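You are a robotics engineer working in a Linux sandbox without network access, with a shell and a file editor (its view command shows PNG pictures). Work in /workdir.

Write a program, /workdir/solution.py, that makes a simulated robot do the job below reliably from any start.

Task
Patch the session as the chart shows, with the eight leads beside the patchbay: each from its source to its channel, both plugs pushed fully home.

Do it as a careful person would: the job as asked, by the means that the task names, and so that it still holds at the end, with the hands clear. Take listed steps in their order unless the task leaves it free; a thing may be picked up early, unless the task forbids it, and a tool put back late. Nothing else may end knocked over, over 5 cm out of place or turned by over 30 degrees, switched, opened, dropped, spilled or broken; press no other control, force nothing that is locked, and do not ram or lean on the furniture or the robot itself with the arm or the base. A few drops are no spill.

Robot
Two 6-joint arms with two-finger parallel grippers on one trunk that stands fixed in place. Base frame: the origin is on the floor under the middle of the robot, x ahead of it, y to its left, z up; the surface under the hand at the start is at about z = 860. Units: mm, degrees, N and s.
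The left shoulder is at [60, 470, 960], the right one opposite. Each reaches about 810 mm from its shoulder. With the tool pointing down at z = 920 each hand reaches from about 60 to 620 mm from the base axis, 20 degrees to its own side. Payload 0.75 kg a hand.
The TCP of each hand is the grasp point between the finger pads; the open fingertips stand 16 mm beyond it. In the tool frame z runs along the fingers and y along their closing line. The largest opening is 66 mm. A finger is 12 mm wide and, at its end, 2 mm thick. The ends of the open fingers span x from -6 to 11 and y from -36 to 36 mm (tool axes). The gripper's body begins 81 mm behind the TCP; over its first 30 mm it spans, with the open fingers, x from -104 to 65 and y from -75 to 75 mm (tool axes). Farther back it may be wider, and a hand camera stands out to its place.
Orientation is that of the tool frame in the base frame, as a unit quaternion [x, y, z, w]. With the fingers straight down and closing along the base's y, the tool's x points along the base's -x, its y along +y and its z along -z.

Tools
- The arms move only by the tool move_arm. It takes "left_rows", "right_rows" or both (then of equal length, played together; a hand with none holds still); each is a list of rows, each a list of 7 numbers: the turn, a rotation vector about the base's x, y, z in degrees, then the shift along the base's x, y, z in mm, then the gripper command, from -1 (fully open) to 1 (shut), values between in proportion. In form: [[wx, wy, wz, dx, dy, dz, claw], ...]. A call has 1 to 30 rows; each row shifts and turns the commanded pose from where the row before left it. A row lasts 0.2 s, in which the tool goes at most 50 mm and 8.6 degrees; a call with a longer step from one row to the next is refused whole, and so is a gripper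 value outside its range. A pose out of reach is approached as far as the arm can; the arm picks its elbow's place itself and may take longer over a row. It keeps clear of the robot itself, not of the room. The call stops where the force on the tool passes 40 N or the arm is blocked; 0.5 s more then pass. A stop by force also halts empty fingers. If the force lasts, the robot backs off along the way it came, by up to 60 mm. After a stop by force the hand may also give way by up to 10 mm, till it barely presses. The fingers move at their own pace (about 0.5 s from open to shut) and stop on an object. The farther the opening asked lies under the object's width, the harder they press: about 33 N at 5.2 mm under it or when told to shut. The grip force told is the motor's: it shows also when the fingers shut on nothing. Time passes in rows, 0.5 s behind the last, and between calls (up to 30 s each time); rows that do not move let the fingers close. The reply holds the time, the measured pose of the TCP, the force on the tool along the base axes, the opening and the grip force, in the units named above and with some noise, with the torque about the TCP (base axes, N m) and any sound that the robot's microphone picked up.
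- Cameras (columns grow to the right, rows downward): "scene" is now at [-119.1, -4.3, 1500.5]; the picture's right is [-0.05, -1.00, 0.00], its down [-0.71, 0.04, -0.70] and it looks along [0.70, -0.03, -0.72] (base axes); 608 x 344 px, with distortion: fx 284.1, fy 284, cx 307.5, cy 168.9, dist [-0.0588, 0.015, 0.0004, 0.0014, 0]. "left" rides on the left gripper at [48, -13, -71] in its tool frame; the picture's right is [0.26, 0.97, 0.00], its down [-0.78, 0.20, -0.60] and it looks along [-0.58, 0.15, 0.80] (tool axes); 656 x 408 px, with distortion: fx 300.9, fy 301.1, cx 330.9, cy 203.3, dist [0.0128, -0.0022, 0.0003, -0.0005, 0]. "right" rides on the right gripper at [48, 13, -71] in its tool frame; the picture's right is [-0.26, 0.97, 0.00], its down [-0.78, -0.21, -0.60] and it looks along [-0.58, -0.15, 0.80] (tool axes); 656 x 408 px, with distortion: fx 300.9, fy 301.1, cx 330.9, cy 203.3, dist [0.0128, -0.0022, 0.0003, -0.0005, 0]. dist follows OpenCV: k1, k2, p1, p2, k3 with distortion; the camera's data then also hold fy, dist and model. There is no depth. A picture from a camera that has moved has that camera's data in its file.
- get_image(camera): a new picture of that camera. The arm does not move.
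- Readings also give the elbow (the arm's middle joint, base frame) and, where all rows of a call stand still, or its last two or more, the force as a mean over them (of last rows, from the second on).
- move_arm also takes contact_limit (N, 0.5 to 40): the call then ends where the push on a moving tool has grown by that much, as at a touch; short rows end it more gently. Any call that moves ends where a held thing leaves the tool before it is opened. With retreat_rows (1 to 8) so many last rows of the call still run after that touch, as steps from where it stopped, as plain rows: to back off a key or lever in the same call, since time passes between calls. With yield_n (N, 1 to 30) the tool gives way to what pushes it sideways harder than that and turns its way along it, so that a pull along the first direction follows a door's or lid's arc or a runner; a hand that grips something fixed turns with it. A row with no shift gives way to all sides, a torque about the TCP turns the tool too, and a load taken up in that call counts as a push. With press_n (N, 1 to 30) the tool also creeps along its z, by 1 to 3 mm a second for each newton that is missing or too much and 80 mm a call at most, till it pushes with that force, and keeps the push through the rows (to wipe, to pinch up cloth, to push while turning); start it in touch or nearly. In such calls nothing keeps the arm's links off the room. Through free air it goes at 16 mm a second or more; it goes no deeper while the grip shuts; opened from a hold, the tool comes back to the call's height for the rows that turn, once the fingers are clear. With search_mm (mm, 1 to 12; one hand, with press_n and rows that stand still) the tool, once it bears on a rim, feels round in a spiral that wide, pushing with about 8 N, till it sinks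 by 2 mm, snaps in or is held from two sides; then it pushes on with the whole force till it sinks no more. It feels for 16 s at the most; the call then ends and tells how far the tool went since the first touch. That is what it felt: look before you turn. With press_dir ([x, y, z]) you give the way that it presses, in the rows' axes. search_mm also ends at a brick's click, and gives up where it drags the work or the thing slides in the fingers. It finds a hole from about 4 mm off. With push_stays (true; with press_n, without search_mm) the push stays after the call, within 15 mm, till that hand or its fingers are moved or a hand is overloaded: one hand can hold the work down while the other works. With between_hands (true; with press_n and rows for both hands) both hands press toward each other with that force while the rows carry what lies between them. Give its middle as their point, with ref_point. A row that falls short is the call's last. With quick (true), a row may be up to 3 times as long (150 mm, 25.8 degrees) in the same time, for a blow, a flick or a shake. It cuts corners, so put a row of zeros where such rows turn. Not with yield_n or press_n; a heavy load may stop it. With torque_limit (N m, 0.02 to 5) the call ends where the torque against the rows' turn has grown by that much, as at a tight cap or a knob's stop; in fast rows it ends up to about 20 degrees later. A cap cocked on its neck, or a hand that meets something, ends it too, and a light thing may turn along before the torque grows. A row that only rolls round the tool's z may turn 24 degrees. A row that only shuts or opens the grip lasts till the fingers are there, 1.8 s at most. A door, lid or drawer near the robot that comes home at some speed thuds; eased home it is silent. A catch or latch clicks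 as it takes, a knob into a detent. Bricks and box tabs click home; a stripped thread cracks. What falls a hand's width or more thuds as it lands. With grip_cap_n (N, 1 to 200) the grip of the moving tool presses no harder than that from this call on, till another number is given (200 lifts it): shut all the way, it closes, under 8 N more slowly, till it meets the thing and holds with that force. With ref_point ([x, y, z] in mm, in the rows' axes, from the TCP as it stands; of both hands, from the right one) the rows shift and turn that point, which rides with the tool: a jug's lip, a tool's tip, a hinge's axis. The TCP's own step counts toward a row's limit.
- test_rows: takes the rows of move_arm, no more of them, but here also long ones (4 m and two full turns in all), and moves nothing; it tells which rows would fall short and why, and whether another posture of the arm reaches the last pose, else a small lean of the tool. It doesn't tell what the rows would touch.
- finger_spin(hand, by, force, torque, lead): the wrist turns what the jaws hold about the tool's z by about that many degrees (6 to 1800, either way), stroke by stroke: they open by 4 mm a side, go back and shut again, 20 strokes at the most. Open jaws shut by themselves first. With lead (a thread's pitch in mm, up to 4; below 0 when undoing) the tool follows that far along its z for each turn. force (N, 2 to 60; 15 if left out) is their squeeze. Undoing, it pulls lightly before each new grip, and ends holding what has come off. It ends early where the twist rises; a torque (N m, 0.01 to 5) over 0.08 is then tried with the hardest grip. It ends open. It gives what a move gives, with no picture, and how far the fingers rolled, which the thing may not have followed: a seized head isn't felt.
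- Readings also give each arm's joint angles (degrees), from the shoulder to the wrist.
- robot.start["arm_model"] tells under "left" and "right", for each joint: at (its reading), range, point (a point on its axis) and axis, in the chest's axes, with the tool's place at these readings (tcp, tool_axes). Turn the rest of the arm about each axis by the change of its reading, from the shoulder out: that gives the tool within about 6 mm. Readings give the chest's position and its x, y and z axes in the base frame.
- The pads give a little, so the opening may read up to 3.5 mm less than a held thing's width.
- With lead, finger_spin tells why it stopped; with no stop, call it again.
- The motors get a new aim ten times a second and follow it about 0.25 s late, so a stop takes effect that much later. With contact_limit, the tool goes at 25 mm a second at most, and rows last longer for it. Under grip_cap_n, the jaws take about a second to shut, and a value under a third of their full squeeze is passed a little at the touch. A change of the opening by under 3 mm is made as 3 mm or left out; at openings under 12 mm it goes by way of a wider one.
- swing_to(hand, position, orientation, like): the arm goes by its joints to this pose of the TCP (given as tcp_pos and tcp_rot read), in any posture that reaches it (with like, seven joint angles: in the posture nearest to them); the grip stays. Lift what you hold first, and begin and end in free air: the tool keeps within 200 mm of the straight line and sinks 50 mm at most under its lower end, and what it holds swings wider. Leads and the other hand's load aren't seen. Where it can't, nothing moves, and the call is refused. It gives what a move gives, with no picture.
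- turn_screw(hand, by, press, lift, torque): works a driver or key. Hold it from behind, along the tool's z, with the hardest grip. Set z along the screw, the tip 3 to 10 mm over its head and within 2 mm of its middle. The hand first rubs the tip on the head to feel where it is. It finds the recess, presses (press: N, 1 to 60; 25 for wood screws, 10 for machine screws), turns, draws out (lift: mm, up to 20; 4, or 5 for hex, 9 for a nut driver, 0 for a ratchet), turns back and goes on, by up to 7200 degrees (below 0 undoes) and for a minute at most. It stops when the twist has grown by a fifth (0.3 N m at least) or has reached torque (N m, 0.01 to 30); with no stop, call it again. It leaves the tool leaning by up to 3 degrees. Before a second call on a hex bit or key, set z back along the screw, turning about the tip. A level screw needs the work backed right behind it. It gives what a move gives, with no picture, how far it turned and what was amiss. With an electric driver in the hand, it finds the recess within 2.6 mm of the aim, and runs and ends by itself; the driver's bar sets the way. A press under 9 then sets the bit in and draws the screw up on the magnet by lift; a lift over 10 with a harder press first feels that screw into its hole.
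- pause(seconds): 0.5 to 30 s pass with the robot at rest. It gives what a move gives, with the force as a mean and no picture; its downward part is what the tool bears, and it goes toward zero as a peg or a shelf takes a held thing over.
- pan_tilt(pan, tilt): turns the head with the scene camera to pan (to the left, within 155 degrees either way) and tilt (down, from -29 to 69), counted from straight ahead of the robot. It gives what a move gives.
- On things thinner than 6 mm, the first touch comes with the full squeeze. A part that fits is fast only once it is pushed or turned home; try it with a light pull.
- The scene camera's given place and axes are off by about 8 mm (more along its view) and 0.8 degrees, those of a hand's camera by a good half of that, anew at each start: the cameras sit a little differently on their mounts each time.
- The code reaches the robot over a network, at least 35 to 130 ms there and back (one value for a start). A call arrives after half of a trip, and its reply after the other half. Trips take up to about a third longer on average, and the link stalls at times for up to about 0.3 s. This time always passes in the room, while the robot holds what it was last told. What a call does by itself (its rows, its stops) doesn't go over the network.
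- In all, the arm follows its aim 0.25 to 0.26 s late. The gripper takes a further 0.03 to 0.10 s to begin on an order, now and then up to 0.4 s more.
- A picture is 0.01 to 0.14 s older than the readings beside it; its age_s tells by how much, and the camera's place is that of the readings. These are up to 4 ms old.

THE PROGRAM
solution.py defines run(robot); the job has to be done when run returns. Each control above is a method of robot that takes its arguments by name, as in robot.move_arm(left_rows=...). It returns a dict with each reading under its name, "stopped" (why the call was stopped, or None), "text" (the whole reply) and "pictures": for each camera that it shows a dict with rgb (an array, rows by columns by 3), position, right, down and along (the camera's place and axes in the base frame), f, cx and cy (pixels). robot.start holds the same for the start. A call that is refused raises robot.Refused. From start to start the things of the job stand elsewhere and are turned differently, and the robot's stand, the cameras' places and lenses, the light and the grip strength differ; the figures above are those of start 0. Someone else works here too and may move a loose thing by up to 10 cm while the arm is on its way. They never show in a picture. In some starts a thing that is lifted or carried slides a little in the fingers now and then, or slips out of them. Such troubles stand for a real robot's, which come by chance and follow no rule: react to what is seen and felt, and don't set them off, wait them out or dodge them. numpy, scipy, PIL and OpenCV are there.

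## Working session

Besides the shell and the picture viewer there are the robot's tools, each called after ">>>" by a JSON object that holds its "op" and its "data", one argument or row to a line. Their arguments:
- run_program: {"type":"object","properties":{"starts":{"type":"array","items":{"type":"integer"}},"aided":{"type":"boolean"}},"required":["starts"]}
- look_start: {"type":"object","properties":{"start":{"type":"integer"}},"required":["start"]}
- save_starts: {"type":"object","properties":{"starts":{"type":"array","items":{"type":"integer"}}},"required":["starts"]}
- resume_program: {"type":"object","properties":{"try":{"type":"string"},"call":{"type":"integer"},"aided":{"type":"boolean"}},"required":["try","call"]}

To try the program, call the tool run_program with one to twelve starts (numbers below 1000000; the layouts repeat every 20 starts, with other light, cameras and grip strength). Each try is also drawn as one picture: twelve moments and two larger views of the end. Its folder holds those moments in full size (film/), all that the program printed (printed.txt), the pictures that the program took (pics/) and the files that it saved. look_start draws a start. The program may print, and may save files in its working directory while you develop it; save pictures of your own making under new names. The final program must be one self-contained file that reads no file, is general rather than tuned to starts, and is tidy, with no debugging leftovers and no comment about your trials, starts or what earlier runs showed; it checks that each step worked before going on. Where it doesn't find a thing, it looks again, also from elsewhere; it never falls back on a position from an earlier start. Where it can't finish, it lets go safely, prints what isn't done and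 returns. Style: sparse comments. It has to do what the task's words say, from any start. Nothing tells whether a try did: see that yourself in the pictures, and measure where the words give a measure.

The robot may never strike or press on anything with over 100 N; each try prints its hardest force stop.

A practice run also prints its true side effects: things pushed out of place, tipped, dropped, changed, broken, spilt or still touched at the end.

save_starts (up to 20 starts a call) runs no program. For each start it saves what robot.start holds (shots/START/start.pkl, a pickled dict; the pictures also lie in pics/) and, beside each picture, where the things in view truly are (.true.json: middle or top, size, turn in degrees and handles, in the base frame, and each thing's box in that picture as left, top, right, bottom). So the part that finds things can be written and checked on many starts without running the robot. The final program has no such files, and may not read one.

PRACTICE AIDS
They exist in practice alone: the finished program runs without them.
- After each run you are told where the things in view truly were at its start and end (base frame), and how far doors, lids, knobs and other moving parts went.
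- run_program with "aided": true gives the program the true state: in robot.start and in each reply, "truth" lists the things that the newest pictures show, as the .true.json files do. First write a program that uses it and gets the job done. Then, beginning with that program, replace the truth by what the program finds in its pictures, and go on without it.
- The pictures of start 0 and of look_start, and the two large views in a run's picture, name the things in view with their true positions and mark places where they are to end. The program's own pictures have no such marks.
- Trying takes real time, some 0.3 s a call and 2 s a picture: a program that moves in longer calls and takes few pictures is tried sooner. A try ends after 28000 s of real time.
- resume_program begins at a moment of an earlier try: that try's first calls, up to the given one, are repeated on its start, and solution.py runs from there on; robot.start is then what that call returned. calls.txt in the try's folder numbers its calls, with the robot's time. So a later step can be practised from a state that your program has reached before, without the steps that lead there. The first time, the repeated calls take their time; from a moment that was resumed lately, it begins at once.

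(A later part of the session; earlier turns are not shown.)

```bash
cd /workdir && cat src/p0_head.py src/p1_bay.py src/p2_kin.py
```

```text
"""Patches eight leads into a desk patchbay as its chart shows."""
from collections import namedtuple
from contextlib import suppress
from copy import copy
from functools import lru_cache
from itertools import product

import cv2
import numpy as np
from scipy.optimize import least_squares
from scipy.spatial.transform import Rotation

UP = np.array([0.0, 0.0, 1.0])


def unit(v):
    return np.asarray(v, float) / np.linalg.norm(v, axis=-1, keepdims=True)


def turn(vector):
    return Rotation.from_rotvec(vector).as_matrix()


def turn_of(matrix):
    return Rotation.from_matrix(matrix).as_rotvec()


def about_z(degrees):
    return turn(UP * np.radians(degrees))


def heading(v):
    return float(np.degrees(np.arctan2(v[1], v[0])))


def wrap(degrees):
    return (degrees + 180.0) % 360.0 - 180.0


class View:
    """A picture, freed of distortion, with the place and axes of its camera in some frame."""

    def __init__(self, picture, white=(0.0, 0.0)):
        self.picture = picture  #DEV
        self.lens = np.array([[picture["f"], 0, picture["cx"]], [0, picture.get("fy", picture["f"]), picture["cy"]], [0, 0, 1]])
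        self.size = picture["rgb"].shape[1::-1]
        maps = cv2.initUndistortRectifyMap(self.lens, np.array(picture.get("dist", np.zeros(5)), float), None,
                                           self.lens, self.size, cv2.CV_32FC1)
        self.rgb = cv2.remap(picture["rgb"], *maps, cv2.INTER_CUBIC, borderMode=cv2.BORDER_REPLICATE)
        self.logs = np.log(cv2.GaussianBlur(self.rgb.astype(np.float32), (0, 0), 0.6) + 8)
        self.chroma = self.logs[..., [0, 2]] - self.logs[..., [1]] - np.float32(white)
        self.place = np.array(picture["position"], float)
        self.axes = Rotation.from_matrix(np.array([picture["right"], picture["down"], picture["along"]], float).T).as_matrix()

    def at(self, place, axes):
        view = copy(self)
        view.place, view.axes = place, axes
        return view

    def within(self, origin, axes):
        return self.at(axes.T @ (self.place - origin), axes.T @ self.axes)

    def project(self, points):
        rays = (np.asarray(points, float) - self.place) @ (self.axes @ self.lens.T)
        return rays[..., :2] / np.maximum(rays[..., 2:], 1.0)

    def ray(self, pixel):
        return unit(self.axes @ np.linalg.solve(self.lens, [*pixel, 1.0]))

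    def shows(self, pixels, margin=1):
        return np.all((pixels >= margin) & (pixels <= np.array(self.size) - 1 - margin), -1)

    def sample(self, image, points):
        """Values of the image at a 2-D array of points; zero where they are out of view."""
        return cv2.remap(image, self.project(points).astype(np.float32), None, cv2.INTER_LINEAR)


def grid(origin, first, second, half_first, half_second, step):
    a = np.arange(-round(half_first / step), round(half_first / step) + 1) * step
    b = np.arange(-round(half_second / step), round(half_second / step) + 1) * step
    return np.asarray(origin, float) + a[:, None, None] * np.asarray(first) + b[None, :, None] * np.asarray(second)


def peak(score):
    """Row and column of the highest value, to a fraction of a cell."""
    i, j = np.unravel_index(np.argmax(score), score.shape)
    place = [float(i), float(j)]
    for axis, (line, k) in enumerate(((score[:, j], i), (score[i], j))):
        if 0 < k < len(line) - 1:
            place[axis] += 0.5 * (line[k - 1] - line[k + 1]) / min(line[k - 1] - 2 * line[k] + line[k + 1], -1e-6)
    return np.array(place), float(score[i, j])


# The patchbay, in its own frame: origin amid the jacks on the panel, x to the back, y to the left.
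PITCH, ROW, BAY_HALF, BAY_HEIGHT = 38.0, 30.0, np.array([70.0, 175.0]), 50.0
LABEL_ROWS, LABEL_HALF, NUT_TOP = ((45.85, 63.15), (-64.55, -44.75)), 18.0, 0.3
EX, EY = np.array([1.0, 0.0, 0.0]), np.array([0.0, 1.0, 0.0])


def jack(row, number):
    return np.array([ROW if row == "source" else -ROW, (4.5 - number) * PITCH, NUT_TOP])


def panel_drawing(points, soft):
    """Brightness of the panel at these points, with edges blurred over `soft` mm."""
    x, y = points[..., 0], points[..., 1]

    def inside(depth):
        return np.clip(0.5 + depth / soft, 0, 1)

    across = (y + 4 * PITCH) % PITCH - PITCH / 2
    in_row = inside(4 * PITCH - np.abs(y))
    label = sum(inside(x - low) * inside(high - x) for low, high in LABEL_ROWS) * inside(LABEL_HALF - np.abs(across))
    along = np.abs(x) - ROW
    hexagon = np.maximum(np.abs(across), 0.5 * np.abs(across) + 0.866 * np.abs(along))
    nut = inside(7.0 - hexagon) * inside(np.hypot(along, across) - 3.8)
    return ((label + 0.6 * nut) * in_row).astype(np.float32)


def panel_marks():
    """Points of the panel that can be matched, each with the half size of its patch."""
    marks = [(jack(row, n), 9.5, 9.5) for row in ("source", "channel") for n in range(1, 9)]
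    for low, high in LABEL_ROWS:
        for k in range(-4, 5):
            marks += [(np.array([x, k * PITCH, 0.0]), 4.0, 5.0) for x in (low, high)]
    return marks


def contrast_of(image, drawing):
    return cv2.matchTemplate(image, drawing - drawing.mean(), cv2.TM_CCORR) / (drawing.var() * drawing.size)


def find_bay(view, middle=(380.0, 0.0, 910.0), yaws=range(-20, 21, 2), reach=(231, 375)):
    """Origin and heading of the patchbay in a distant view, with the quality of the match. Both rows of labels have to show."""
    step, best = 3.0, (None, 0.0, -1.0)
    drawing = panel_drawing(grid([0, 0, 0], EX, EY, 69, 165, step), 6.0)
    for yaw in yaws:
        axes = about_z(yaw)
        points = grid(middle, axes[:, 0], axes[:, 1], 69 + reach[0], 165 + reach[1], step)
        image = view.sample(view.rgb.min(2).astype(np.float32), points)
        contrast = np.minimum(contrast_of(image[:-24], drawing[:-24]), contrast_of(image[24:], drawing[24:]))
        score = cv2.matchTemplate(image, drawing, cv2.TM_CCOEFF_NORMED) * np.clip(contrast / 70, 0, 1)
        place, quality = peak(score)
        if quality > best[2]:
            offset = (place - (np.array(score.shape) - 1) / 2) * step
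            best = (middle + axes[:, :2] @ offset, float(yaw), quality)
    return best


def match_marks(view, grey, reach, step):
    """Correlation map of each mark that the view shows, over shifts of up to `reach` mm."""
    maps = []
    for point, half_x, half_y in panel_marks():
        sight = point - view.place
        distance = np.linalg.norm(sight)
        corners = point + np.array([[a * half_x, b * half_y, 0] for a in (-1, 1) for b in (-1, 1)])
        if not view.shows(view.project(corners)).all() or -sight[2] < 0.25 * distance:
            continue
        soft = max(2 * step, 2.0 * distance / view.lens[0, 0])
        patch = panel_drawing(grid(point, EX, EY, half_x, half_y, step), soft)
        cells = (np.array(patch.shape) - 1) // 2 + round(reach / step)
        image = view.sample(grey, grid(point, EX, EY, cells[0] * step, cells[1] * step, step))
        maps.append((point, cv2.matchTemplate(image, patch, cv2.TM_CCOEFF_NORMED) * np.clip(contrast_of(image, patch) / 25, 0, 1)))
    return maps


def nudged(view, nudge):
    return view.at(view.place + nudge[:3], turn(nudge[3:]) @ view.axes)


def register(view, doubt, nudge, reach):
    """Fits the nudge that puts the panel's marks on a view. Returns it, its covariance, marks found and missed."""
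    grey, weight = view.rgb.astype(np.float32).mean(2), np.linalg.cholesky(np.linalg.inv(doubt)).T
    maps = match_marks(nudged(view, nudge), grey, reach, 1.0)
    if len(maps) < 3:
        return None
    votes = sum(cv2.dilate(np.clip(score, 0, 1) ** 3, np.ones((3, 3))) for _, score in maps)
    nudge = nudge - np.r_[peak(cv2.GaussianBlur(votes, (0, 0), 1.5))[0] - round(reach), 0, 0, 0, 0]
    for span, step in ((min(reach, 7.0), 0.5), (3.0, 0.5), (1.5, 0.25)):
        moved, points, pixels = nudged(view, nudge), [], []
        maps = match_marks(moved, grey, span, step)
        for point, score in maps:
            place, quality = peak(score)
            offset = place * step - span
            if quality > 0.68 and np.abs(offset).max() < span - step:
                points.append(point)
                pixels.append(moved.project(point + np.r_[offset, 0]))
        if len(points) < 3:
            return None

        def errors(x):
            miss = (nudged(view, x).project(points) - pixels) / 0.8
            size = np.linalg.norm(miss, axis=1, keepdims=True) + 1e-9
            return np.r_[(miss * np.sqrt(4 * np.log1p(size ** 2 / 4)) / size).ravel(), weight @ x]

        fit = least_squares(errors, nudge, x_scale=np.sqrt(np.diag(doubt)), max_nfev=30)
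        nudge = fit.x
    found = int((np.linalg.norm(nudged(view, nudge).project(points) - pixels, axis=1) < 2.0).sum())
    if found < 3 or np.sum((weight @ nudge) ** 2) > 16 + 2 * found:
        return None
    return nudge, np.linalg.inv(fit.jac.T @ fit.jac), found, len(maps) - found


def register_anew(view, doubt):
    """Like register, where the view may be off by more than one jack."""
    def best(fits):
        return max(filter(None, fits), key=lambda fit: fit[2] - 0.5 * fit[3], default=None)

    fit = None
    for nudge in [np.zeros(6), *np.random.default_rng(0).multivariate_normal(np.zeros(6), 1.5 * doubt, 80)]:
        fit = best([fit, register(view, doubt, nudge, 16.0)])
        if fit and fit[2] >= 25:
            break
    if fit is None or fit[2] < 18:
        return None
    return best(register(view, doubt, fit[0] + np.r_[EY * PITCH * k, 0, 0, 0], 7.0) for k in (0, -1, 1))


JOINTS = [0, 1, 3, 4, 5, 6]


class Chain:
    """Kinematics of one arm, in the base frame."""

    def __init__(self, model, chest, chest_axes):
        frame = np.array(chest_axes, float).T
        self.zero = np.radians(np.array(model["at"])[JOINTS])
        self.limits = np.radians(np.array(model["range"])[JOINTS])
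        self.points = np.array(model["point"])[JOINTS] @ frame.T + chest
        self.axes = [unit(frame @ axis) for axis in np.array(model["axis"])[JOINTS]]
        self.tcp = frame @ model["tcp"] + chest
        self.tool = Rotation.from_matrix(frame @ np.array(model["tool_axes"]).T).as_matrix()
        shoulder, elbow, _, wrist = self.points[1:5]
        self.wrist = self.tool.T @ (wrist - self.tcp)
        self.span = np.linalg.norm(elbow - shoulder) + np.linalg.norm(wrist - elbow) - 8

    def forward(self, joints):
        """Place and axes of the tool, and the Jacobian."""
        spin, shift, points, axes = np.eye(3), np.zeros(3), [], []
        for point, axis, angle in zip(self.points, self.axes, joints - self.zero):
            points.append(spin @ point + shift)
            axes.append(spin @ axis)
            step = cv2.Rodrigues(axis * angle)[0]
            shift = shift + spin @ (point - step @ point)
            spin = spin @ step
        place = spin @ self.tcp + shift
        return place, spin @ self.tool, np.vstack([np.cross(axes, place - np.array(points)).T, np.array(axes).T])

    def solve(self, place, axes, joints):
        """Joint angles for a pose, found from the given ones on, and how far they fall short in mm."""
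        scale = np.array([1, 1, 1, 200, 200, 200])
        for _ in range(40):
            now, now_axes, jacobian = self.forward(joints)
            miss = np.r_[place - now, turn_of(axes @ now_axes.T)] * scale
            if np.linalg.norm(miss) < 0.01:
                break
            jacobian = jacobian * scale[:, None]
            step = np.linalg.solve(jacobian.T @ jacobian + 25 * np.eye(6), jacobian.T @ miss)
            joints = joints + step * min(1, 0.4 / np.abs(step).max())
        return joints, float(np.linalg.norm(miss))

    def reach(self, place, axes, seed=None):
        """Joint angles for a pose, well within their ranges and with the wrist bent down, or None."""
        arm = place + axes @ self.wrist - self.points[1]
        if np.linalg.norm(arm) > self.span:
            return None
        if seed is None:
            waist = self.axes[0][2] * np.radians(heading(arm))
            seed = np.array([waist, 0.2, 1.3, 0.0, 1.3, 0.0])
            seed[5] = turn_of(axes @ self.forward(seed)[1].T) @ self.forward(seed)[2][3:, 5]
        joints, miss = self.solve(place, axes, seed)
        joints = np.radians(wrap(np.degrees(joints)))
        inside = np.all(np.abs(joints - self.limits.mean(1)) < np.diff(self.limits).ravel() / 2 - 0.07)
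        return joints if miss < 0.5 and inside and abs(joints[3]) < 2.3 else None
```

```bash
cd /workdir && cat src/p3_see.py
```

```text
def mount_shift(views, gap):
    """How far the camera truly sits from its given place, from views of the open fingers in the tool's frame."""
    view, pixels = views[0], []
    image = np.log(np.max([v.rgb.max(2) for v in views], 0).astype(np.float32) + 20)
    corners = np.array([[11.0, -gap / 2, 16.0], [11.0, gap / 2, 16.0]])
    cells = np.stack(np.meshgrid(np.arange(-18, 19), np.arange(-18, 19)), -1)
    for corner, side in zip(corners, (-1, 1)):
        at, *rays = view.project(corner + np.array([[0, 0, 0], [-11, 0, 0], [19, side * 16, -61]]))
        wedge = np.ones(cells.shape[:2], np.float32)
        for edge, other in (rays, rays[::-1]):
            normal = unit([at[1] - edge[1], edge[0] - at[0]])
            wedge *= np.clip(0.5 + cells @ normal * np.sign(normal @ (other - at)) / 2, 0, 1)
        u, v = np.round(at).astype(int)
        place, match = peak(cv2.matchTemplate(image[v - 78:v + 79, u - 78:u + 79], -wedge, cv2.TM_CCOEFF_NORMED))
        if match < 0.75:
            return None
        pixels.append(np.array([u, v]) + place[::-1] - 60)
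    fit = least_squares(lambda shift: (view.project(corners - shift) - pixels).ravel(), np.zeros(3))
    return fit.x if np.linalg.norm(fit.fun) < 6 and np.linalg.norm(fit.x) < 25 else None


def white_of(view):
    """The colour cast of a camera, from the brightest of the nearly grey pixels."""
    grey = np.abs(view.chroma).max(2) < 0.35
    light = view.logs.mean(2)
    return np.median(view.chroma[grey & (light >= np.percentile(light[grey], 90))], 0)


# Log ratios red/green and blue/green of each lead's colour, less those of white.
TINTS = {"red": (1.0, -0.12), "orange": (0.59, -0.88), "yellow": (0.16, -1.15), "green": (-0.62, -0.47),
         "blue": (-0.35, 0.58), "purple": (0.41, 0.7), "pink": (0.52, 0.16), "white": (0.0, 0.0)}
# A plug, measured from the middle of its coloured body toward its tip.
TIP, COLLAR, BODY, BOOT = 50.0, 20.3, 14.0, -24.0
SHAFT_RADIUS, RADIUS, BOOT_RADII = 3.0, 7.0, (4.3, 2.8)
Plug = namedtuple("Plug", "middle axis quality", defaults=[1.0])


def tip_of(plug):
    return plug.middle + plug.axis * TIP


def likeness(view, colour):
    """How much each pixel looks like this lead, from 0 to 1."""
    tint = np.float32(TINTS[colour])
    if colour == "white":
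        return np.exp(-(view.chroma ** 2).sum(2) / 0.06) * np.clip((view.logs.mean(2) - 4.0) / 0.7, 0, 1)
    strength = np.clip(view.chroma @ tint / (tint @ tint), 0.85, 1.2 if colour == "pink" else 1.8)
    miss = ((view.chroma - strength[..., None] * tint) ** 2).sum(2)
    return np.exp(-miss / (0.075 * strength ** 2)) * np.clip((view.logs.max(2) - 3.0) / 0.5, 0, 1)


def edge_field(view, blur):
    """Per pixel, a vector of twice the angle of the gradient; its length is 1 on the crest of a clear edge."""
    image = cv2.GaussianBlur(np.dstack([view.logs.mean(2), view.chroma]), (0, 0), blur)
    dx, dy = (cv2.Scharr(image, -1, *order, scale=(blur + 0.8) / 13) for order in ((1, 0), (0, 1)))
    field = np.dstack([(dx * dx - dy * dy).sum(2), (2 * dx * dy).sum(2)])
    crest = cv2.dilate(np.linalg.norm(field, axis=2), np.ones((2 * round(blur) + 3,) * 2))
    return field / (crest + 0.15 ** 2)[..., None]


def plug_outline(from_behind, held):
    """Spots on a plug's edges (along it, across the sight, toward the eye), the way they run, and their weights."""
    def sides(weight, count, first, last):
        return [((along, k * radius, 0), (last[0] - first[0], k * (last[1] - first[1]), 0), weight / count / 2)
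                for along, radius in np.linspace(first, last, count) for k in (-1, 1)]

    def arc(weight, along, radius, angles, near=1):
        return [((along, k * radius * np.sin(a), near * radius * np.cos(a)), (0, k * np.cos(a), -near * np.sin(a)),
                 weight / len(angles) / 2) for a in angles for k in (-1, 1)]

    near = 1 if from_behind else -1
    edges = sides(2.0, 7, (COLLAR + 7, SHAFT_RADIUS), (TIP - 3, SHAFT_RADIUS))
    edges += sides(0.6, 2, (BODY + 2, RADIUS), (COLLAR - 1.5, RADIUS))
    edges += sides(0.8 if held else 2.5, 6, (3 - BODY, RADIUS), (BODY - 2, RADIUS))
    edges += sides(0.8, 3, (BOOT + 1, BOOT_RADII[1] + 0.15), (BOOT + 6, BOOT_RADII[1] + 0.9))
    edges += arc(0.8, TIP + 0.2, 0.8, (0.3,), near) + arc(0.8, COLLAR, RADIUS, (0.65, 0.95), near)
    edges += arc(1.5, BODY, RADIUS, (0.15, 0.5, 0.85)) + arc(0.8, -BODY, RADIUS, (0.75, 1.05), -near)
    edges += arc(1.0, -BODY, BOOT_RADII[0] if from_behind else RADIUS, (0.1, 0.35))
    edges += arc(0.5, BOOT, BOOT_RADII[1], (0.3,))
    spots, ways, weights = (np.float32(part) for part in zip(*edges))
    return np.vstack([spots, spots + 0.5 * unit(ways)]).astype(np.float32), weights / weights.sum()


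class PlugMatcher:
    """Scores poses of a plug of one colour against a view. A pose is the middle followed by the axis."""

    def __init__(self, view, colour, held=False):
        self.view, self.colour, self.held = view, colour, held
        self.like, self.light = likeness(view, colour), view.logs.max(2)
        self.fields = {blur: edge_field(view, blur) for blur in (2.0, 0.7)}
        self.outlines = np.array([plug_outline(behind, held)[0] for behind in (False, True)])
        self.weights = plug_outline(True, held)[1]

    def pixels(self, poses, spots):
        sight, axis = poses[:, :3] - self.view.place, unit(poses[:, 3:])
        side, camera = unit(np.cross(axis, sight)), self.view.axes @ self.view.lens.T
        frames = np.stack([axis, side, np.cross(axis, side)], 1) @ camera
        rays = np.float32(spots) @ np.float32(frames) + np.float32(sight @ camera)[:, None]
        return rays[..., :2] / np.maximum(rays[..., 2:], 1)

    def mean(self, image, poses, alongs, acrosses, radius):
        spots = [(s, a, np.sqrt(max(radius ** 2 - a * a, 0))) for s in alongs for a in acrosses]
        return cv2.remap(image, self.pixels(poses, spots), None, cv2.INTER_LINEAR).mean(1)

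    def areas(self, poses):
        """How well the coloured body and the black boot fit, up to 1."""
        length = np.linspace(-11, 11, 5)
        body = self.mean(self.like, poses, length, (-4.5, 0, 4.5), RADIUS)
        around = self.mean(self.like, poses, length, (-9.5, 9.5), 0) + 0.4 * self.mean(self.like, poses, (-20,), (0,), 3.3)
        if self.colour != "white":
            around += 0.4 * self.mean(self.like, poses, (17.5, 30), (-2, 2), 5)
        darker = (self.mean(self.light, poses, (-8, 8, 17), (-3, 3), RADIUS)
                  - self.mean(self.light, poses, (-19, -22), (0,), 3.3))
        return body * (0.6 + 0.4 * np.clip(darker / 0.7, -1, 1)) - 0.5 * around

    def edges(self, poses, blur=0.7):
        """How well the edges fit, up to 1."""
        behind = np.sum((poses[:, :3] - self.view.place) * poses[:, 3:], 1) > 0
        spots, ahead = np.split(self.pixels(poses, self.outlines[behind.astype(int)]), 2, 1)
        u, v = np.moveaxis(ahead - spots, 2, 0)
        field = cv2.remap(self.fields[blur], np.ascontiguousarray(spots), None, cv2.INTER_LINEAR)
        return (field[..., 0] * (v * v - u * u) - field[..., 1] * 2 * u * v) / (u * u + v * v + 1e-6) @ self.weights

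    def fit(self, poses, cost):
        """The best plug found by differential evolution from these poses on; `cost` rates a pose's unlikeliness."""
        random = np.random.default_rng(0)
        scores = self.areas(poses) - cost(poses)
        poses = poses[np.argsort(-scores)[:200]]
        for blur, rounds in ((2.0, 14), (0.7, 22)):
            def rate(poses):
                return self.edges(poses, blur) + 0.5 * self.areas(poses) - cost(poses)

            scores = rate(poses)
            for _ in range(rounds):
                best = poses[np.argsort(-scores)[random.integers(0, 25, len(poses))]]
                first, second = poses[random.integers(0, len(poses), (2, len(poses)))]
                step = random.uniform(0.1, 0.7, (len(poses), 1))
                trials = poses + random.uniform(0, 1.2, step.shape) * (best - poses) + step * (first - second)
                trials += random.normal(0, blur, poses.shape) * [0.08, 0.08, 0.08, 0.003, 0.003, 0.003]
                trials[:, 3:] = unit(trials[:, 3:])
                rated = rate(trials)
                poses, scores = np.where((rated > scores)[:, None], trials, poses), np.maximum(rated, scores)
        best = poses[[np.argmax(scores)]]
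        shaft = 0 if self.colour == "white" else self.mean(self.like, best, (28, 34, 40, 46), (-1, 1), SHAFT_RADIUS)
        quality = self.edges(best) * np.clip(self.areas(best) / 0.4, 0, 1) * np.clip(1.2 - shaft, 0, 1)
        return Plug(best[0, :3], best[0, 3:], float(quality[0]))


def floor_at(points):
    return np.where(np.all(np.abs(np.asarray(points)[..., :2]) <= BAY_HALF, -1), 0.0, -BAY_HEIGHT)


def hangs(point):
    """Whether a plug's middle is below the desk's top, so over its front edge."""
    return point[2] < 3 - BAY_HEIGHT


def height_over_floor(poses):
    """How far the lowest point of each plug is above the desk or the panel."""
    level = np.sqrt(np.clip(1 - poses[:, 5] ** 2, 0, 1))
    points = [(poses[:, :3] + along * poses[:, 3:], radius) for along, radius in
              ((TIP - 1, SHAFT_RADIUS), (COLLAR, RADIUS), (-BODY, RADIUS))]
    return np.min([point[:, 2] - radius * level - floor_at(point) for point, radius in points], 0)


def settled(plug, ray):
    """The plug slid along the line of sight onto the desk or the panel, if it is that close to lying there."""
    axis = unit(plug.axis * [1, 1, 0]) if abs(plug.axis[2]) < 0.08 else plug.axis
    height = height_over_floor(np.r_[plug.middle, axis][None])[0]
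    if not -10 < height < 3 or ray[2] > -0.4:
        return plug
    return Plug(plug.middle - ray * height / ray[2], axis, plug.quality)


def loose_plugs(view, colour, around, within):
    """The plugs of a colour that a view shows within some distance of a point, best first."""
    def cost(poses):
        if hangs(around):
            return 0.05 * (1 + poses[:, 5])
        height = height_over_floor(poses)
        return 0.02 * np.clip(-2 - height, 0, 50) + 0.006 * np.clip(np.abs(height), 0, 12) + 0.3 * np.clip(poses[:, 5] - 0.05, 0, 0.4)

    matcher, random, plugs = PlugMatcher(view, colour), np.random.default_rng(0), []
    solid = cv2.GaussianBlur(cv2.erode(matcher.like, np.ones((7, 7))), (0, 0), 4)
    spots = np.argwhere((solid == cv2.dilate(solid, np.ones((15, 15)))) & (solid > 0.1))
    for row, column in sorted(spots, key=lambda spot: -solid[tuple(spot)])[:30]:
        ray = view.ray((column, row))
        points = view.place + np.arange(55, 500, 2.0)[:, None] * ray
        if hangs(around):
            possible = (points[:, 0] < -70) & (points[:, 2] < -35) & (points[:, 2] > -240)
        else:
            possible = np.logical_and.accumulate(points[:, 2] > floor_at(points) + 1) & (points[:, 2] < 90)
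        points = points[possible & (np.linalg.norm((points - around)[:, :2], axis=1) < within)]
        if not len(points) or any(np.linalg.norm(np.cross(plug.middle - view.place, ray)) < 13 for plug in plugs):
            continue
        shares = random.random(3000) ** (1 if hangs(around) else 3)
        middles = points[-1 - (len(points) * shares).astype(int)] + random.normal(0, 3, (3000, 3))
        axes = unit(random.normal(0, 1, (3000, 3)) * [1, 1, 0.5] - 2 * UP * hangs(around))
        poses = np.c_[middles, axes]
        if np.max(matcher.areas(poses) - cost(poses)) > 0.3:
            plug = matcher.fit(poses, cost)
            on_chart = plug.middle[0] > 150 and abs(plug.middle[1]) < 250
            if plug.quality > 0.25 and not on_chart and all(np.linalg.norm(plug.middle - other.middle) > 10 for other in plugs):
                plugs.append(plug if hangs(around) else settled(plug, ray))
    return sorted(plugs, key=lambda plug: -plug.quality)


def standing_plug(view, colour, socket):
    """The plug that stands in a jack, at any depth."""
    def cost(poses):
        foot = poses[:, :3] + poses[:, 3:] * poses[:, 2:3] - socket
        return (0.02 * (np.sum(foot[:, :2] ** 2, 1) / 1.0 ** 2 + np.sum(poses[:, 3:5] ** 2, 1) / 0.05 ** 2)
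                + 0.1 * np.clip(COLLAR - 2 - poses[:, 2], 0, None))

    random = np.random.default_rng(0)
    axes = unit(random.normal(0, 0.04, (1500, 3)) - UP)
    middles = socket - axes * random.uniform(COLLAR - 2, TIP, (1500, 1)) + random.normal(0, 1, (1500, 3))
    return PlugMatcher(view, colour).fit(np.c_[middles, axes], cost)


def hand_angle(plug):
    return float(np.degrees(np.arctan2(plug.axis[0], plug.axis[2])))


def held_plug(view, colour, expected, slide, swing):
    """The plug between the fingers, from a view in the tool's frame. It is expected within `slide` mm and `swing` degrees."""
    def cost(poses):
        moved = np.linalg.norm(poses[:, :3] - expected.middle, axis=1) / slide
        turned = np.degrees(np.linalg.norm(poses[:, 3:] - expected.axis, axis=1)) / swing
        return 0.02 * ((poses[:, 1] / 0.7) ** 2 + (poses[:, 4] / 0.03) ** 2) + 0.04 * np.log1p(moved ** 2 + turned ** 2)

    random = np.random.default_rng(0)
    angles = np.radians(hand_angle(expected) + random.normal(0, 2 * swing + 5, 4000))
    middles = expected.middle * [1, 0, 1] + random.normal(0, 1, (4000, 3)) * [slide + 3, 0.4, slide + 3]
    return PlugMatcher(view, colour, held=True).fit(np.c_[middles, np.sin(angles), 0 * angles, np.cos(angles)], cost)


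def cord_beside(view, socket, colours):
    """A cord that lies on the panel close to a jack: how clearly it shows, the way to it and its distance.

    One that hangs in the air looks too wide to count."""
    best = (0.0, EX, 0.0)
    for colour in colours:
        like = likeness(view, colour)
        for way in (about_z(angle) @ EX for angle in range(0, 180, 10)):
            points = grid(socket + UP * 2, way, np.cross(UP, way), 15, 12, 0.5)
            radius, along = np.linalg.norm((points - socket)[..., :2], axis=2), np.abs(np.arange(-24, 25)) / 2
            counts = view.shows(view.project(points)) & (radius > 9 if colour == "white" else along <= 6)
            across = (view.sample(like, points) * counts).sum(1) / np.maximum(counts.sum(1), 10)
            flanks = np.maximum(np.maximum(across[:-16], across[16:]), across[1:-15] + across[15:-1] - 0.5)
            ridge = np.convolve(across, np.ones(5) / 5, "same")[8:-8] - flanks
            offset = (np.argmax(ridge) - 22) / 2
            if ridge.max() > best[0]:
                best = (float(ridge.max()), way * (1 if offset >= 0 else -1), abs(offset))
    return best
```

```bash
cd /workdir && cat src/p4_hand.py src/p5_job.py
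```

```text
SLACK = np.radians([0.29, 0.6, 0.4, 0.12, 0.1, 0.2])
COMPLIANCE = np.radians([0.4, 0.28, 0.217, 1.0, 0.53, 1.8])
FRICTION = np.array([0.2, 1.3, 1.25, 0.05, 0.12, 0.07])
FLEX, OPEN, PAD_GIVE = np.radians(0.35), 66.0, 0.066


class Trouble(Exception):
    """A step did not work and has to be taken again."""


class Snag(Trouble):
    """The cord of the held plug is caught."""


def tool_axes(axis, closing, angle):
    """Axes of a tool that holds a plug at `angle` degrees to its fingers, the tip on the camera's side."""
    cos, sin, normal = np.cos(np.radians(angle)), np.sin(np.radians(angle)), np.cross(axis, closing)
    return np.array([axis * sin - normal * cos, closing, axis * cos + normal * sin]).T


def upright(bearing, lean=0.0):
    """Axes of a tool that points down, its camera toward `bearing`, leaning away from the camera by `lean`."""
    return tool_axes(-UP, about_z(bearing) @ -EY, lean)


def wound(anchor, place, axes):
    """By how many degrees a cord, which leaves the fingers away from the camera, goes round them to get to a jack."""
    return wrap(heading(anchor - place) - heading(axes[:, 1]) + 90)


class Hand:
    """One arm, moved in the patchbay's frame. A Kalman filter keeps track of what its readings are off by."""

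    def __init__(self, robot, name):
        start = robot.start
        self.robot, self.name, self.side = robot, name, 1 if name == "left" else -1
        self.chain = Chain(start["arm_model"][name], np.array(start["chest position"]), start["chest axes"])
        self.slack, self.claw = np.zeros(6), -1.0
        self.held, self.heard, self.barred = None, "", set()
        self.anchor, self.wound = None, 0.0
        self.read(start)
        self.mount = View(start["pictures"][name]).within(*self.chain.forward(self.joints)[:2])
        self.mount_shift, self.white, self.aim = np.zeros(3), np.array([0.09, -0.1]), self.joints
        self.expect_bay([380.0, 0.0, 910.0], 0.0)

    def expect_bay(self, origin, yaw):
        """State: the patchbay's origin and heading, then the lasting and the passing offsets of the joints."""
        self.state = np.r_[origin, np.radians([yaw, 0, 1.0, -1.3, 0, 0, 0]), np.zeros(6)]
        self.doubt = np.diag(np.r_[10, 10, 4, np.radians([1.5, 1.5, 1.0, 1.2, 2.5, 2.5, 2.5]), np.full(6, FLEX)] ** 2)

    def read(self, reply):
        place, axes = reply[self.name + "_tcp_pos"], Rotation.from_quat(reply[self.name + "_tcp_rot"]).as_matrix()
        self.joints = self.chain.solve(place, axes, np.radians(reply[self.name + "_joint angles"])[JOINTS])[0]
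        self.gap, self.force = reply[self.name + "_finger_gap"], np.array(reply[self.name + "_contact_force"])
        self.width = self.gap + PAD_GIVE * reply[self.name + "_grip_force"]

    def frame(self):
        return self.state[:3], turn(UP * self.state[3]), self.state[4:10] + self.state[10:]

    def pose(self, joints=None):
        origin, frame, offsets = self.frame()
        place, axes, _ = self.chain.forward((self.joints if joints is None else joints) + offsets)
        return frame.T @ (place - origin), frame.T @ axes

    def joints_for(self, place, axes, seed=None):
        """Joint angles that bring the tool to a pose, or None where it is out of reach."""
        origin, frame, offsets = self.frame()
        joints = self.chain.reach(origin + frame @ place, frame @ axes, None if seed is None else seed + offsets)
        return None if joints is None else joints - offsets

    def shoulder(self):
        origin, frame, _ = self.frame()
        return frame.T @ (self.chain.points[1] - origin)

    def inward(self, place):
        """Bearing from a place to the shoulder."""
        return heading(self.shoulder() - place)

    def within_reach(self, place, axes):
        """The pose, with the tool raised away from the shoulder as far as is needed to reach it."""
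        hinge = unit(np.cross(UP, self.shoulder() - place))
        for angle in np.radians(np.arange(0, 100, 4)):
            if self.joints_for(place, turn(hinge * angle) @ axes) is not None:
                return place, turn(hinge * angle) @ axes
        raise Trouble("a place is out of reach")

    def path(self, poses, pace):
        """Joint angles row by row: straight lines between the poses, turning as the joints would."""
        path = [self.joints]
        for place, axes in poses:
            first, last = path[-1], self.joints_for(place, axes)
            if last is None:
                raise Trouble("a place is out of reach")
            begin = self.pose(first)[0]
            turns = [self.pose(first + (last - first) * share)[1] for share in np.linspace(0, 1, 7)]
            swing = 6 * max(np.degrees(np.linalg.norm(turn_of(b @ a.T))) for a, b in zip(turns, turns[1:]))
            count = int(max(np.linalg.norm(place - begin) / pace, swing / 7.5)) + 1
            for share in np.arange(1, count + 1) / count:
                blend = first + (last - first) * share
                straight = self.joints_for(begin + (place - begin) * share, self.pose(blend)[1], blend)
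                path.append(blend if straight is None else straight)
        return path

    def hold(self, plug, anchor, choosy):
        """Notes the plug that the fingers have shut on, and the jack in which the other end of its lead stands, if any."""
        place, axes = self.pose()
        note("log", "picked at", axes.T @ (plug.middle - place))  #DEV
        if not self.holds():
            raise Trouble("the fingers missed the plug")
        if choosy and self.width > 2 * RADIUS + 1.3:
            raise Trouble("the fingers have caught a cord with the plug")
        self.held = Plug(axes.T @ (plug.middle - place) * [1, 0, 1], unit(axes.T @ plug.axis * [1, 0, 1]))
        self.anchor, self.barred, self.wound = anchor, set(), 0.0 if anchor is None else wound(anchor, place, axes)

    def headroom(self, target):
        """How high the cord lets the tip of the held plug go over a jack."""
        return 78 if self.anchor is None else np.interp(np.linalg.norm(target - self.anchor), (150, 210), (90, 72))

    def winding(self, path):
        """How much farther the cord winds round the hand along a path."""
        return 0.0 if self.anchor is None else wrap(np.diff([wound(self.anchor, *self.pose(joints)) for joints in path])).sum()

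    def winding_to(self, target, swings):
        """For each swing of the hand at a jack, how far the cord ends wound round it, and how far the way there leads
        round the lead's other plug: on the far side of it, if the cord would otherwise wind too far."""
        sweep = wrap(heading(target - self.anchor) - heading(self.pose()[0] - self.anchor))
        path = self.path([self.within_reach(target + UP * 115, upright(self.inward(target), 28))], 100)
        coils = self.wound + sweep - wrap(np.diff([heading(self.pose(joints)[1][:, 1]) for joints in path])).sum() - swings
        laps = 360 * np.sign(coils) * (np.abs(coils) > 195)
        return coils - laps, sweep - laps

    def go(self, *poses, gap=None, pace=40.0, **options):
        path = self.path(poses, pace)
        self.claw = self.claw if gap is None else 1 - 2 * gap / OPEN
        self.follow(path, **options)

    def ease(self, *poses, touching=False):
        """Moves a held plug in short stages, and backs off where its cord pulls."""
        path, begin, way = self.path(poses, 34), 0, 0.0
        for end in range(1, len(path)):
            (place, axes), (next_place, next_axes) = self.pose(path[end - 1]), self.pose(path[end])
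            way += np.linalg.norm(next_place - place) + 50 * np.linalg.norm(turn_of(next_axes @ axes.T))
            if way > (70 if self.anchor is None else 28) or end == len(path) - 1:
                self.follow(path[begin:end + 1], touching=touching and not begin)
                if self.tugged():
                    self.follow(path[max(begin - 1, 0):end + 1][::-1], touching=True)
                    raise Snag("a cord is caught")
                begin, way = end, 0.0

    def follow(self, path, push=0.0, touching=False, **options):
        """Moves along a path. Each joint is aimed ahead by its friction and by its share of a downward push."""
        note("path", self, path)  #DEV
        if self.held:
            self.wound += self.winding(path)
        rows, (place, axes, _) = [], self.chain.forward(self.aim if touching else self.joints + self.slack)
        for before, joints in zip(path, path[1:]):
            self.slack = np.clip(self.slack + 15 * (joints - before), -SLACK, SLACK)
            self.aim = joints + self.slack - COMPLIANCE * self.chain.forward(joints)[2][2] * push / 1000
            next_place, next_axes, _ = self.chain.forward(self.aim)
            row = np.r_[np.degrees(turn_of(next_axes @ axes.T)), next_place - place]
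            parts = int(max(np.linalg.norm(row[:3]) / 8.55, np.linalg.norm(row[3:]) / 49.5)) + 1
            rows += [row / parts] * parts
            place, axes = next_place, next_axes
        for first in range(0, len(rows), 30):
            reply = self.play(rows[first:first + 30], **options)
            if reply["stopped"]:
                raise Trouble("the arm was stopped")

    def tugged(self):
        """Whether the force on the tool is more than the joints' friction explains."""
        by_friction = np.linalg.pinv(self.chain.forward(self.joints)[2].T)[:3] * FRICTION * 1000
        load = self.force + by_friction @ (self.slack / SLACK)
        tug = np.linalg.solve(np.eye(3) + by_friction @ by_friction.T / 38, load)
        note("log", "   tug", tug) if np.linalg.norm(tug) > 4.5 else None  #DEV
        return np.linalg.norm(tug) > 7.5

    def settle(self, place, axes, matter=(1, 1, 1)):
        """A last short move, repeated where the joints' friction leaves the tool off along the axes that matter."""
        for _ in range(3):
            self.go((place, axes), pace=14)
            if np.linalg.norm((self.pose()[0] - place) * matter) < 2.5 or self.force[2] > 12:
                return

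    def withdraw(self):
        """Backs the open fingers out from among the cords. If a loop hangs on them, they go down and turn out of it."""
        place, axes = self.pose()
        way = -axes[:, 2] if axes[2, 2] < -0.7 else UP
        low, high = (place + way * max((height - place[2]) / way[2], 5) for height in (72, 125))
        for swing in np.array([0, 70, -70, 110]) * (1 if self.wound > 0 else -1):
            spin = about_z(swing)
            turned = (low, low + spin @ (high - low), low + spin @ (high - low) + UP * 25)
            with suppress(Trouble):
                if swing:
                    self.go(self.within_reach(low, self.pose()[1]), self.within_reach(low, spin @ axes), gap=16, pace=30)
                self.go(*[self.within_reach(point, spin @ axes) for point in turned], pace=30)
                if not self.tugged():
                    return
            note("log", "SNAG", swing)  #DEV

    def rise(self, height):
        """Backs out along the fingers and goes up to a height, unless the tool is there already."""
        if not self.held and floor_at(self.pose()[0]) == 0 and self.pose()[0][2] < 100:
            self.withdraw()
        place, axes = self.pose()
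        if place[2] < height - 10:
            back = place + (UP if self.held else -axes[:, 2]) * min(25, height - place[2])
            move = self.ease if self.held else self.go
            move(self.within_reach(back, axes), self.within_reach(np.r_[back[:2], height], axes))

    def over_cords(self, place, axes):
        """Poses on the way to another that keep the empty hand above the cords on the panel."""
        here, here_axes = self.pose()
        over = [abs(end[1]) < BAY_HALF[1] + 15 for end in (here, place)]
        if not any(over) and here[1] * place[1] > 0 or np.linalg.norm((here - place)[:2]) < 30:
            return []
        return [self.within_reach(np.r_[end[:2], 150], turned) for end, turned, needed in
                ((here, here_axes, over[0] or not over[1]), (place, axes, over[1] or not over[0])) if needed and end[2] < 135]

    def over_panel(self, place, axes):
        """Poses on the way to another that keep a held plug above those in the panel, if the way leads across it."""
        here, here_axes = self.pose()
        if not floor_at(np.linspace(here, place, 12)).max() == 0:
            return []
        return [self.within_reach(np.r_[end[:2], 115], turned) for end, turned in ((here, here_axes), (place, axes))]

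    def play(self, rows, **options):
        rows = [[*map(float, row), self.claw] for row in rows]
        try:
            reply = self.robot.move_arm(**{self.name + "_rows": rows}, **options)
        except self.robot.Refused as refusal:
            raise Trouble("a move was refused") from refusal
        self.take_in(reply)
        if reply["stopped"]:
            self.slack, self.aim = np.zeros(6), self.joints
        return reply

    def take_in(self, reply):
        before = self.joints
        self.read(reply)
        self.heard += str(reply.get("heard") or "")
        keep = np.exp(-0.03 - np.linalg.norm(self.joints - before) / 0.7)
        decay = np.r_[np.ones(10), np.full(6, keep)]
        self.state = self.state * decay
        self.doubt = self.doubt * np.outer(decay, decay) + np.diag((1 - decay ** 2) * FLEX ** 2)

    def grip(self, gap, **options):
        self.claw = 1 - 2 * gap / OPEN
        return self.play([np.zeros(6)], **options)

    def holds(self):
        return 9.5 < self.gap < 15.5

    def tip(self):
        place, axes = self.pose()
        return place + axes @ tip_of(self.held)

    def camera(self, view):
        place, axes = self.pose()
        return view.at(place + axes @ (self.mount.place + self.mount_shift), axes @ self.mount.axes)

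    def snap(self):
        reply = self.robot.get_image(camera=self.name)
        self.heard += str(reply.get("heard") or "")
        view = View(reply["pictures"][self.name], self.white)
        axes = view.axes @ self.mount.axes.T
        self.joints = self.chain.solve(view.place - axes @ self.mount.place, axes, self.joints)[0]
        return self.camera(view)

    def look(self, anew=False):
        """A new view in the patchbay's frame, corrected by the panel where it shows. The patchbay may have been jogged."""
        view = self.snap()
        _, frame, offsets = self.frame()
        jacobian = self.chain.forward(self.joints + offsets)[2]
        shifts, turns = frame.T @ jacobian[:3], frame.T @ jacobian[3:]
        by_joint = np.vstack([shifts + np.cross(turns.T, view.place - self.pose()[0]).T, turns])
        by_state = np.c_[np.vstack([-frame.T, np.zeros((3, 3))]), -np.r_[np.cross(UP, view.place), UP], by_joint, by_joint]
        state, prior, self.marks = self.state, self.doubt, 0
        for jog, needed in ((0.02, 3), (1.0, 10)):
            loosened = prior + np.diag(np.r_[6, 6, 0, 0.025, np.zeros(12)] * jog) ** 2
            doubt = by_state @ loosened @ by_state.T + np.diag([0.01] * 3 + [1e-6] * 3)
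            reach = float(np.clip(round(3 * np.sqrt(np.diag(doubt) @ [1, 1, 0, 2e4, 2e4, 0])), 5, 16))
            fit = register_anew(view, doubt) if anew else register(view, doubt, np.zeros(6), reach)
            if fit and fit[2] >= max(needed, 1.5 * self.marks + 2, min(fit[3] / 3, 7) * (reach > 10)):
                nudge, left, self.marks, missed = fit
                gain = loosened @ by_state.T @ np.linalg.inv(doubt)
                self.state, self.doubt = state + gain @ nudge, loosened - gain @ (doubt - left) @ gain.T
                note("log", "   look jogged", fit[2:]) if jog == 1 else None  #DEV
                if self.marks > 0.4 * missed:
                    break
        note("look", self, view, self.camera(view), reach, self.marks and (0, 0, self.marks, missed))  #DEV
        return self.camera(view)


CHART = {"red": (1, 3), "blue": (2, 1), "yellow": (3, 5), "green": (4, 2),
         "orange": (5, 7), "white": (6, 4), "purple": (7, 8), "pink": (8, 6)}
JACKS = list(product(("source", "channel"), range(1, 9)))
# Where a plug's middle lies in the tool's frame when the fingers hold its body, or bear on it from behind.
PAD, BEYOND = np.array([5.5, 0.0, 9.0]), np.array([16.8, 0.0, 28.8])
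GRIP_ANGLE, PARKED_DEPTH, HOME_DEPTH, SEATED_HEIGHT, DOUBTED = 28.0, 17.0, TIP - COLLAR, 19.5, 0.5
SPAN, DANGLE_HEIGHT, SURE, ANGLES = 200.0, 205.0, 0.43, (6.0, 38.0)


def gripped(angle, middle=np.array([4.0, 0.0, 10.0])):
    return Plug(middle, np.array([np.sin(np.radians(angle)), 0.0, np.cos(np.radians(angle))]))


def poised(held, bearing, tip):
    """The tool's pose that holds a plug upright with its tip at a point."""
    axes = upright(bearing, hand_angle(held))
    return tip - axes @ tip_of(held), axes


def wall_spots():
    """Places on the patchbay's front and cheeks, each with the bearing from which a plug is set against it."""
    spots = [(-BAY_HALF[0], y, 0) for y in range(-133, 134, 38)]
    for side in (1, -1):
        spots += [(x, side * BAY_HALF[1], -side * bearing) for x, bearing in ((25, 90), (0, 90), (-30, 90), (-54, 110))]
        spots += [(-BAY_HALF[0], side * 159, side * 20)]
    return spots


def pivoting(held, point, bearing, lean, goal):
    """Poses that swing a held plug to `goal` degrees from the fingers, its tip pressed against a wall at a point."""
    ahead, poses = about_z(bearing) @ EX, []
    for share in np.linspace(0, 1, 8):
        now = lean * (1 - share ** 2)
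        axes, plug = upright(bearing, now), gripped(now + (hand_angle(held) - lean) * (1 - share) + goal * share, held.middle)
        poses.append((point + ahead * (4 - 5 * share) - axes @ (tip_of(plug) - plug.axis * SHAFT_RADIUS), axes))
    return poses


def hand_points(gap):
    """Points on the fingers, the camera and the body of the gripper, in the tool's frame."""
    finger = ((16, 0, 11, 2), (4, -5, 15, 5), (-8, -8, 18, 8), (-20, -10, 22, 11), (-32, -12, 26, 14),
              (-45, -15, 30, 16), (-63, -20, 28, 22))
    points = [(x, k * (gap / 2 + out * share), z)
              for z, back, front, out in finger for x in (back, front) for k in (-1, 1) for share in (0, 1)]
    points += [(x, y, z) for x, z in ((45, -60), (55, -59), (64, -58), (71, -67), (78, -77)) for y in range(-33, 34, 11)]
    points += product((-35, 35), (-42 - gap / 2, 42 + gap / 2), (-81,))
    points += product((-104, -70), (-25, 25), (-105, -135))
    return np.array(points + list(product((-45, 45), (-45, 45), (-200,))), float)


def outside_rod(points, first, last, radius):
    share = np.clip((points - first) @ (last - first) / np.sum((last - first) ** 2), 0, 1)
    return np.linalg.norm(points - first - share[..., None] * (last - first), axis=-1) - radius


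def outside_fixtures(points, front, back):
    """Distance from the patchbay's sides, the chart, the desk's front and the things at its back; floors may be touched."""
    x, y, z = np.moveaxis(points, -1, 0)
    bay = np.max([np.abs(x) - BAY_HALF[0], np.abs(y) - BAY_HALF[1], np.where(z > -1.5, z + 8, z)], 0)
    chart = np.max([0.3 * (z + BAY_HEIGHT) - 0.95 * (x - 85), y - 250, -200 - y, z - 250], 0)
    return np.min([bay, chart, np.maximum(back - x, z - 45), np.maximum(front - x, z + BAY_HEIGHT + 10)], 0)


def goals_of(colour):
    return list(zip(("source", "channel"), CHART[colour]))


def winding(way):
    """By how many degrees a cord winds round the hand while its plugs, one after the other, go from jack to jack."""
    (first, one), (second, other) = way
    return sum(abs(wrap(heading(jack(*fixed) - jack(*end)) - heading(jack(*fixed) - jack(*start))))
               for start, end, fixed in ((first, one, second), (second, other, one)))


def route(colour, side, seated, reach, barred=()):
    """The cheapest way for a lead that lies on one side: its cost and, plug by plug, the first jack and the goal.

    A plug that one hand can't bring to its goal is stood loosely in a free jack, from where it is taken on.
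    The first plug stays near its own side, so that the second isn't dragged onto the panel."""
    standing, goals = [key for key in seated if seated[key] == colour], goals_of(colour)
    free = [key for key in JACKS if key not in seated and side in reach[key]]
    spots = {key: jack(*key) for key in JACKS}
    crowd = {key: sum(abs(key[1] - other[1]) + (key[0] != other[0]) <= 1 for other in seated) for key in JACKS}

    def stops(index, goal):
        options = []
        for key in standing[index:index + 1] or free:
            drag = np.interp(side * spots[key][1], (-95, -57, -19, 19, 57, 133), (12, 8, 2.5, 0.9, 0.1, 0)) * (index == 0)
            if index == len(standing) and key in barred:
                continue
            if key == goal:
                options.append((drag, key))
            elif key not in goals and reach[key] & reach[goal]:
                way = abs(spots[key][1] - spots[goal][1]) / 400
                options.append((drag + 1.5 + way + 0.25 * crowd[key] + 0.3 * (key[0] == "source"), key))
        return sorted(options)[:6]

    ways = []
    for one, other in (goals, goals[::-1]):
        for (cost, first), (more, second) in product(stops(0, one), stops(1, other)):
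            strain = max(np.linalg.norm(spots[first] - spots[second]) - SPAN, 0)
            if first != second and strain < 37:
                way = [(first, one), (second, other)]
                beyond = 0.8 * ((first[0], second[0]) == ("channel", "source"))
                ways.append((cost + more + beyond + strain / 4 + min(winding(way), winding(way[::-1])) / 120, way))
    return min(ways, default=(50, None))


def working_order(places, reach):
    """The order of the leads, given by their distances to the left: inner ones first, unless free jacks would run out."""
    @lru_cache(None)
    def best(left):
        seated = {key: colour for colour in places if colour not in left for key in goals_of(colour)}
        options = []
        for colour in left:
            between = sum(0 < places[other] / places[colour] < 1 for other in left)
            cost, rest = best(tuple(other for other in left if other != colour))
            options.append((cost + 4 * between + route(colour, np.sign(places[colour]), seated, reach)[0], (colour,) + rest))
        return min(options, default=(0, ()))

    return best(tuple(places))[1]
```

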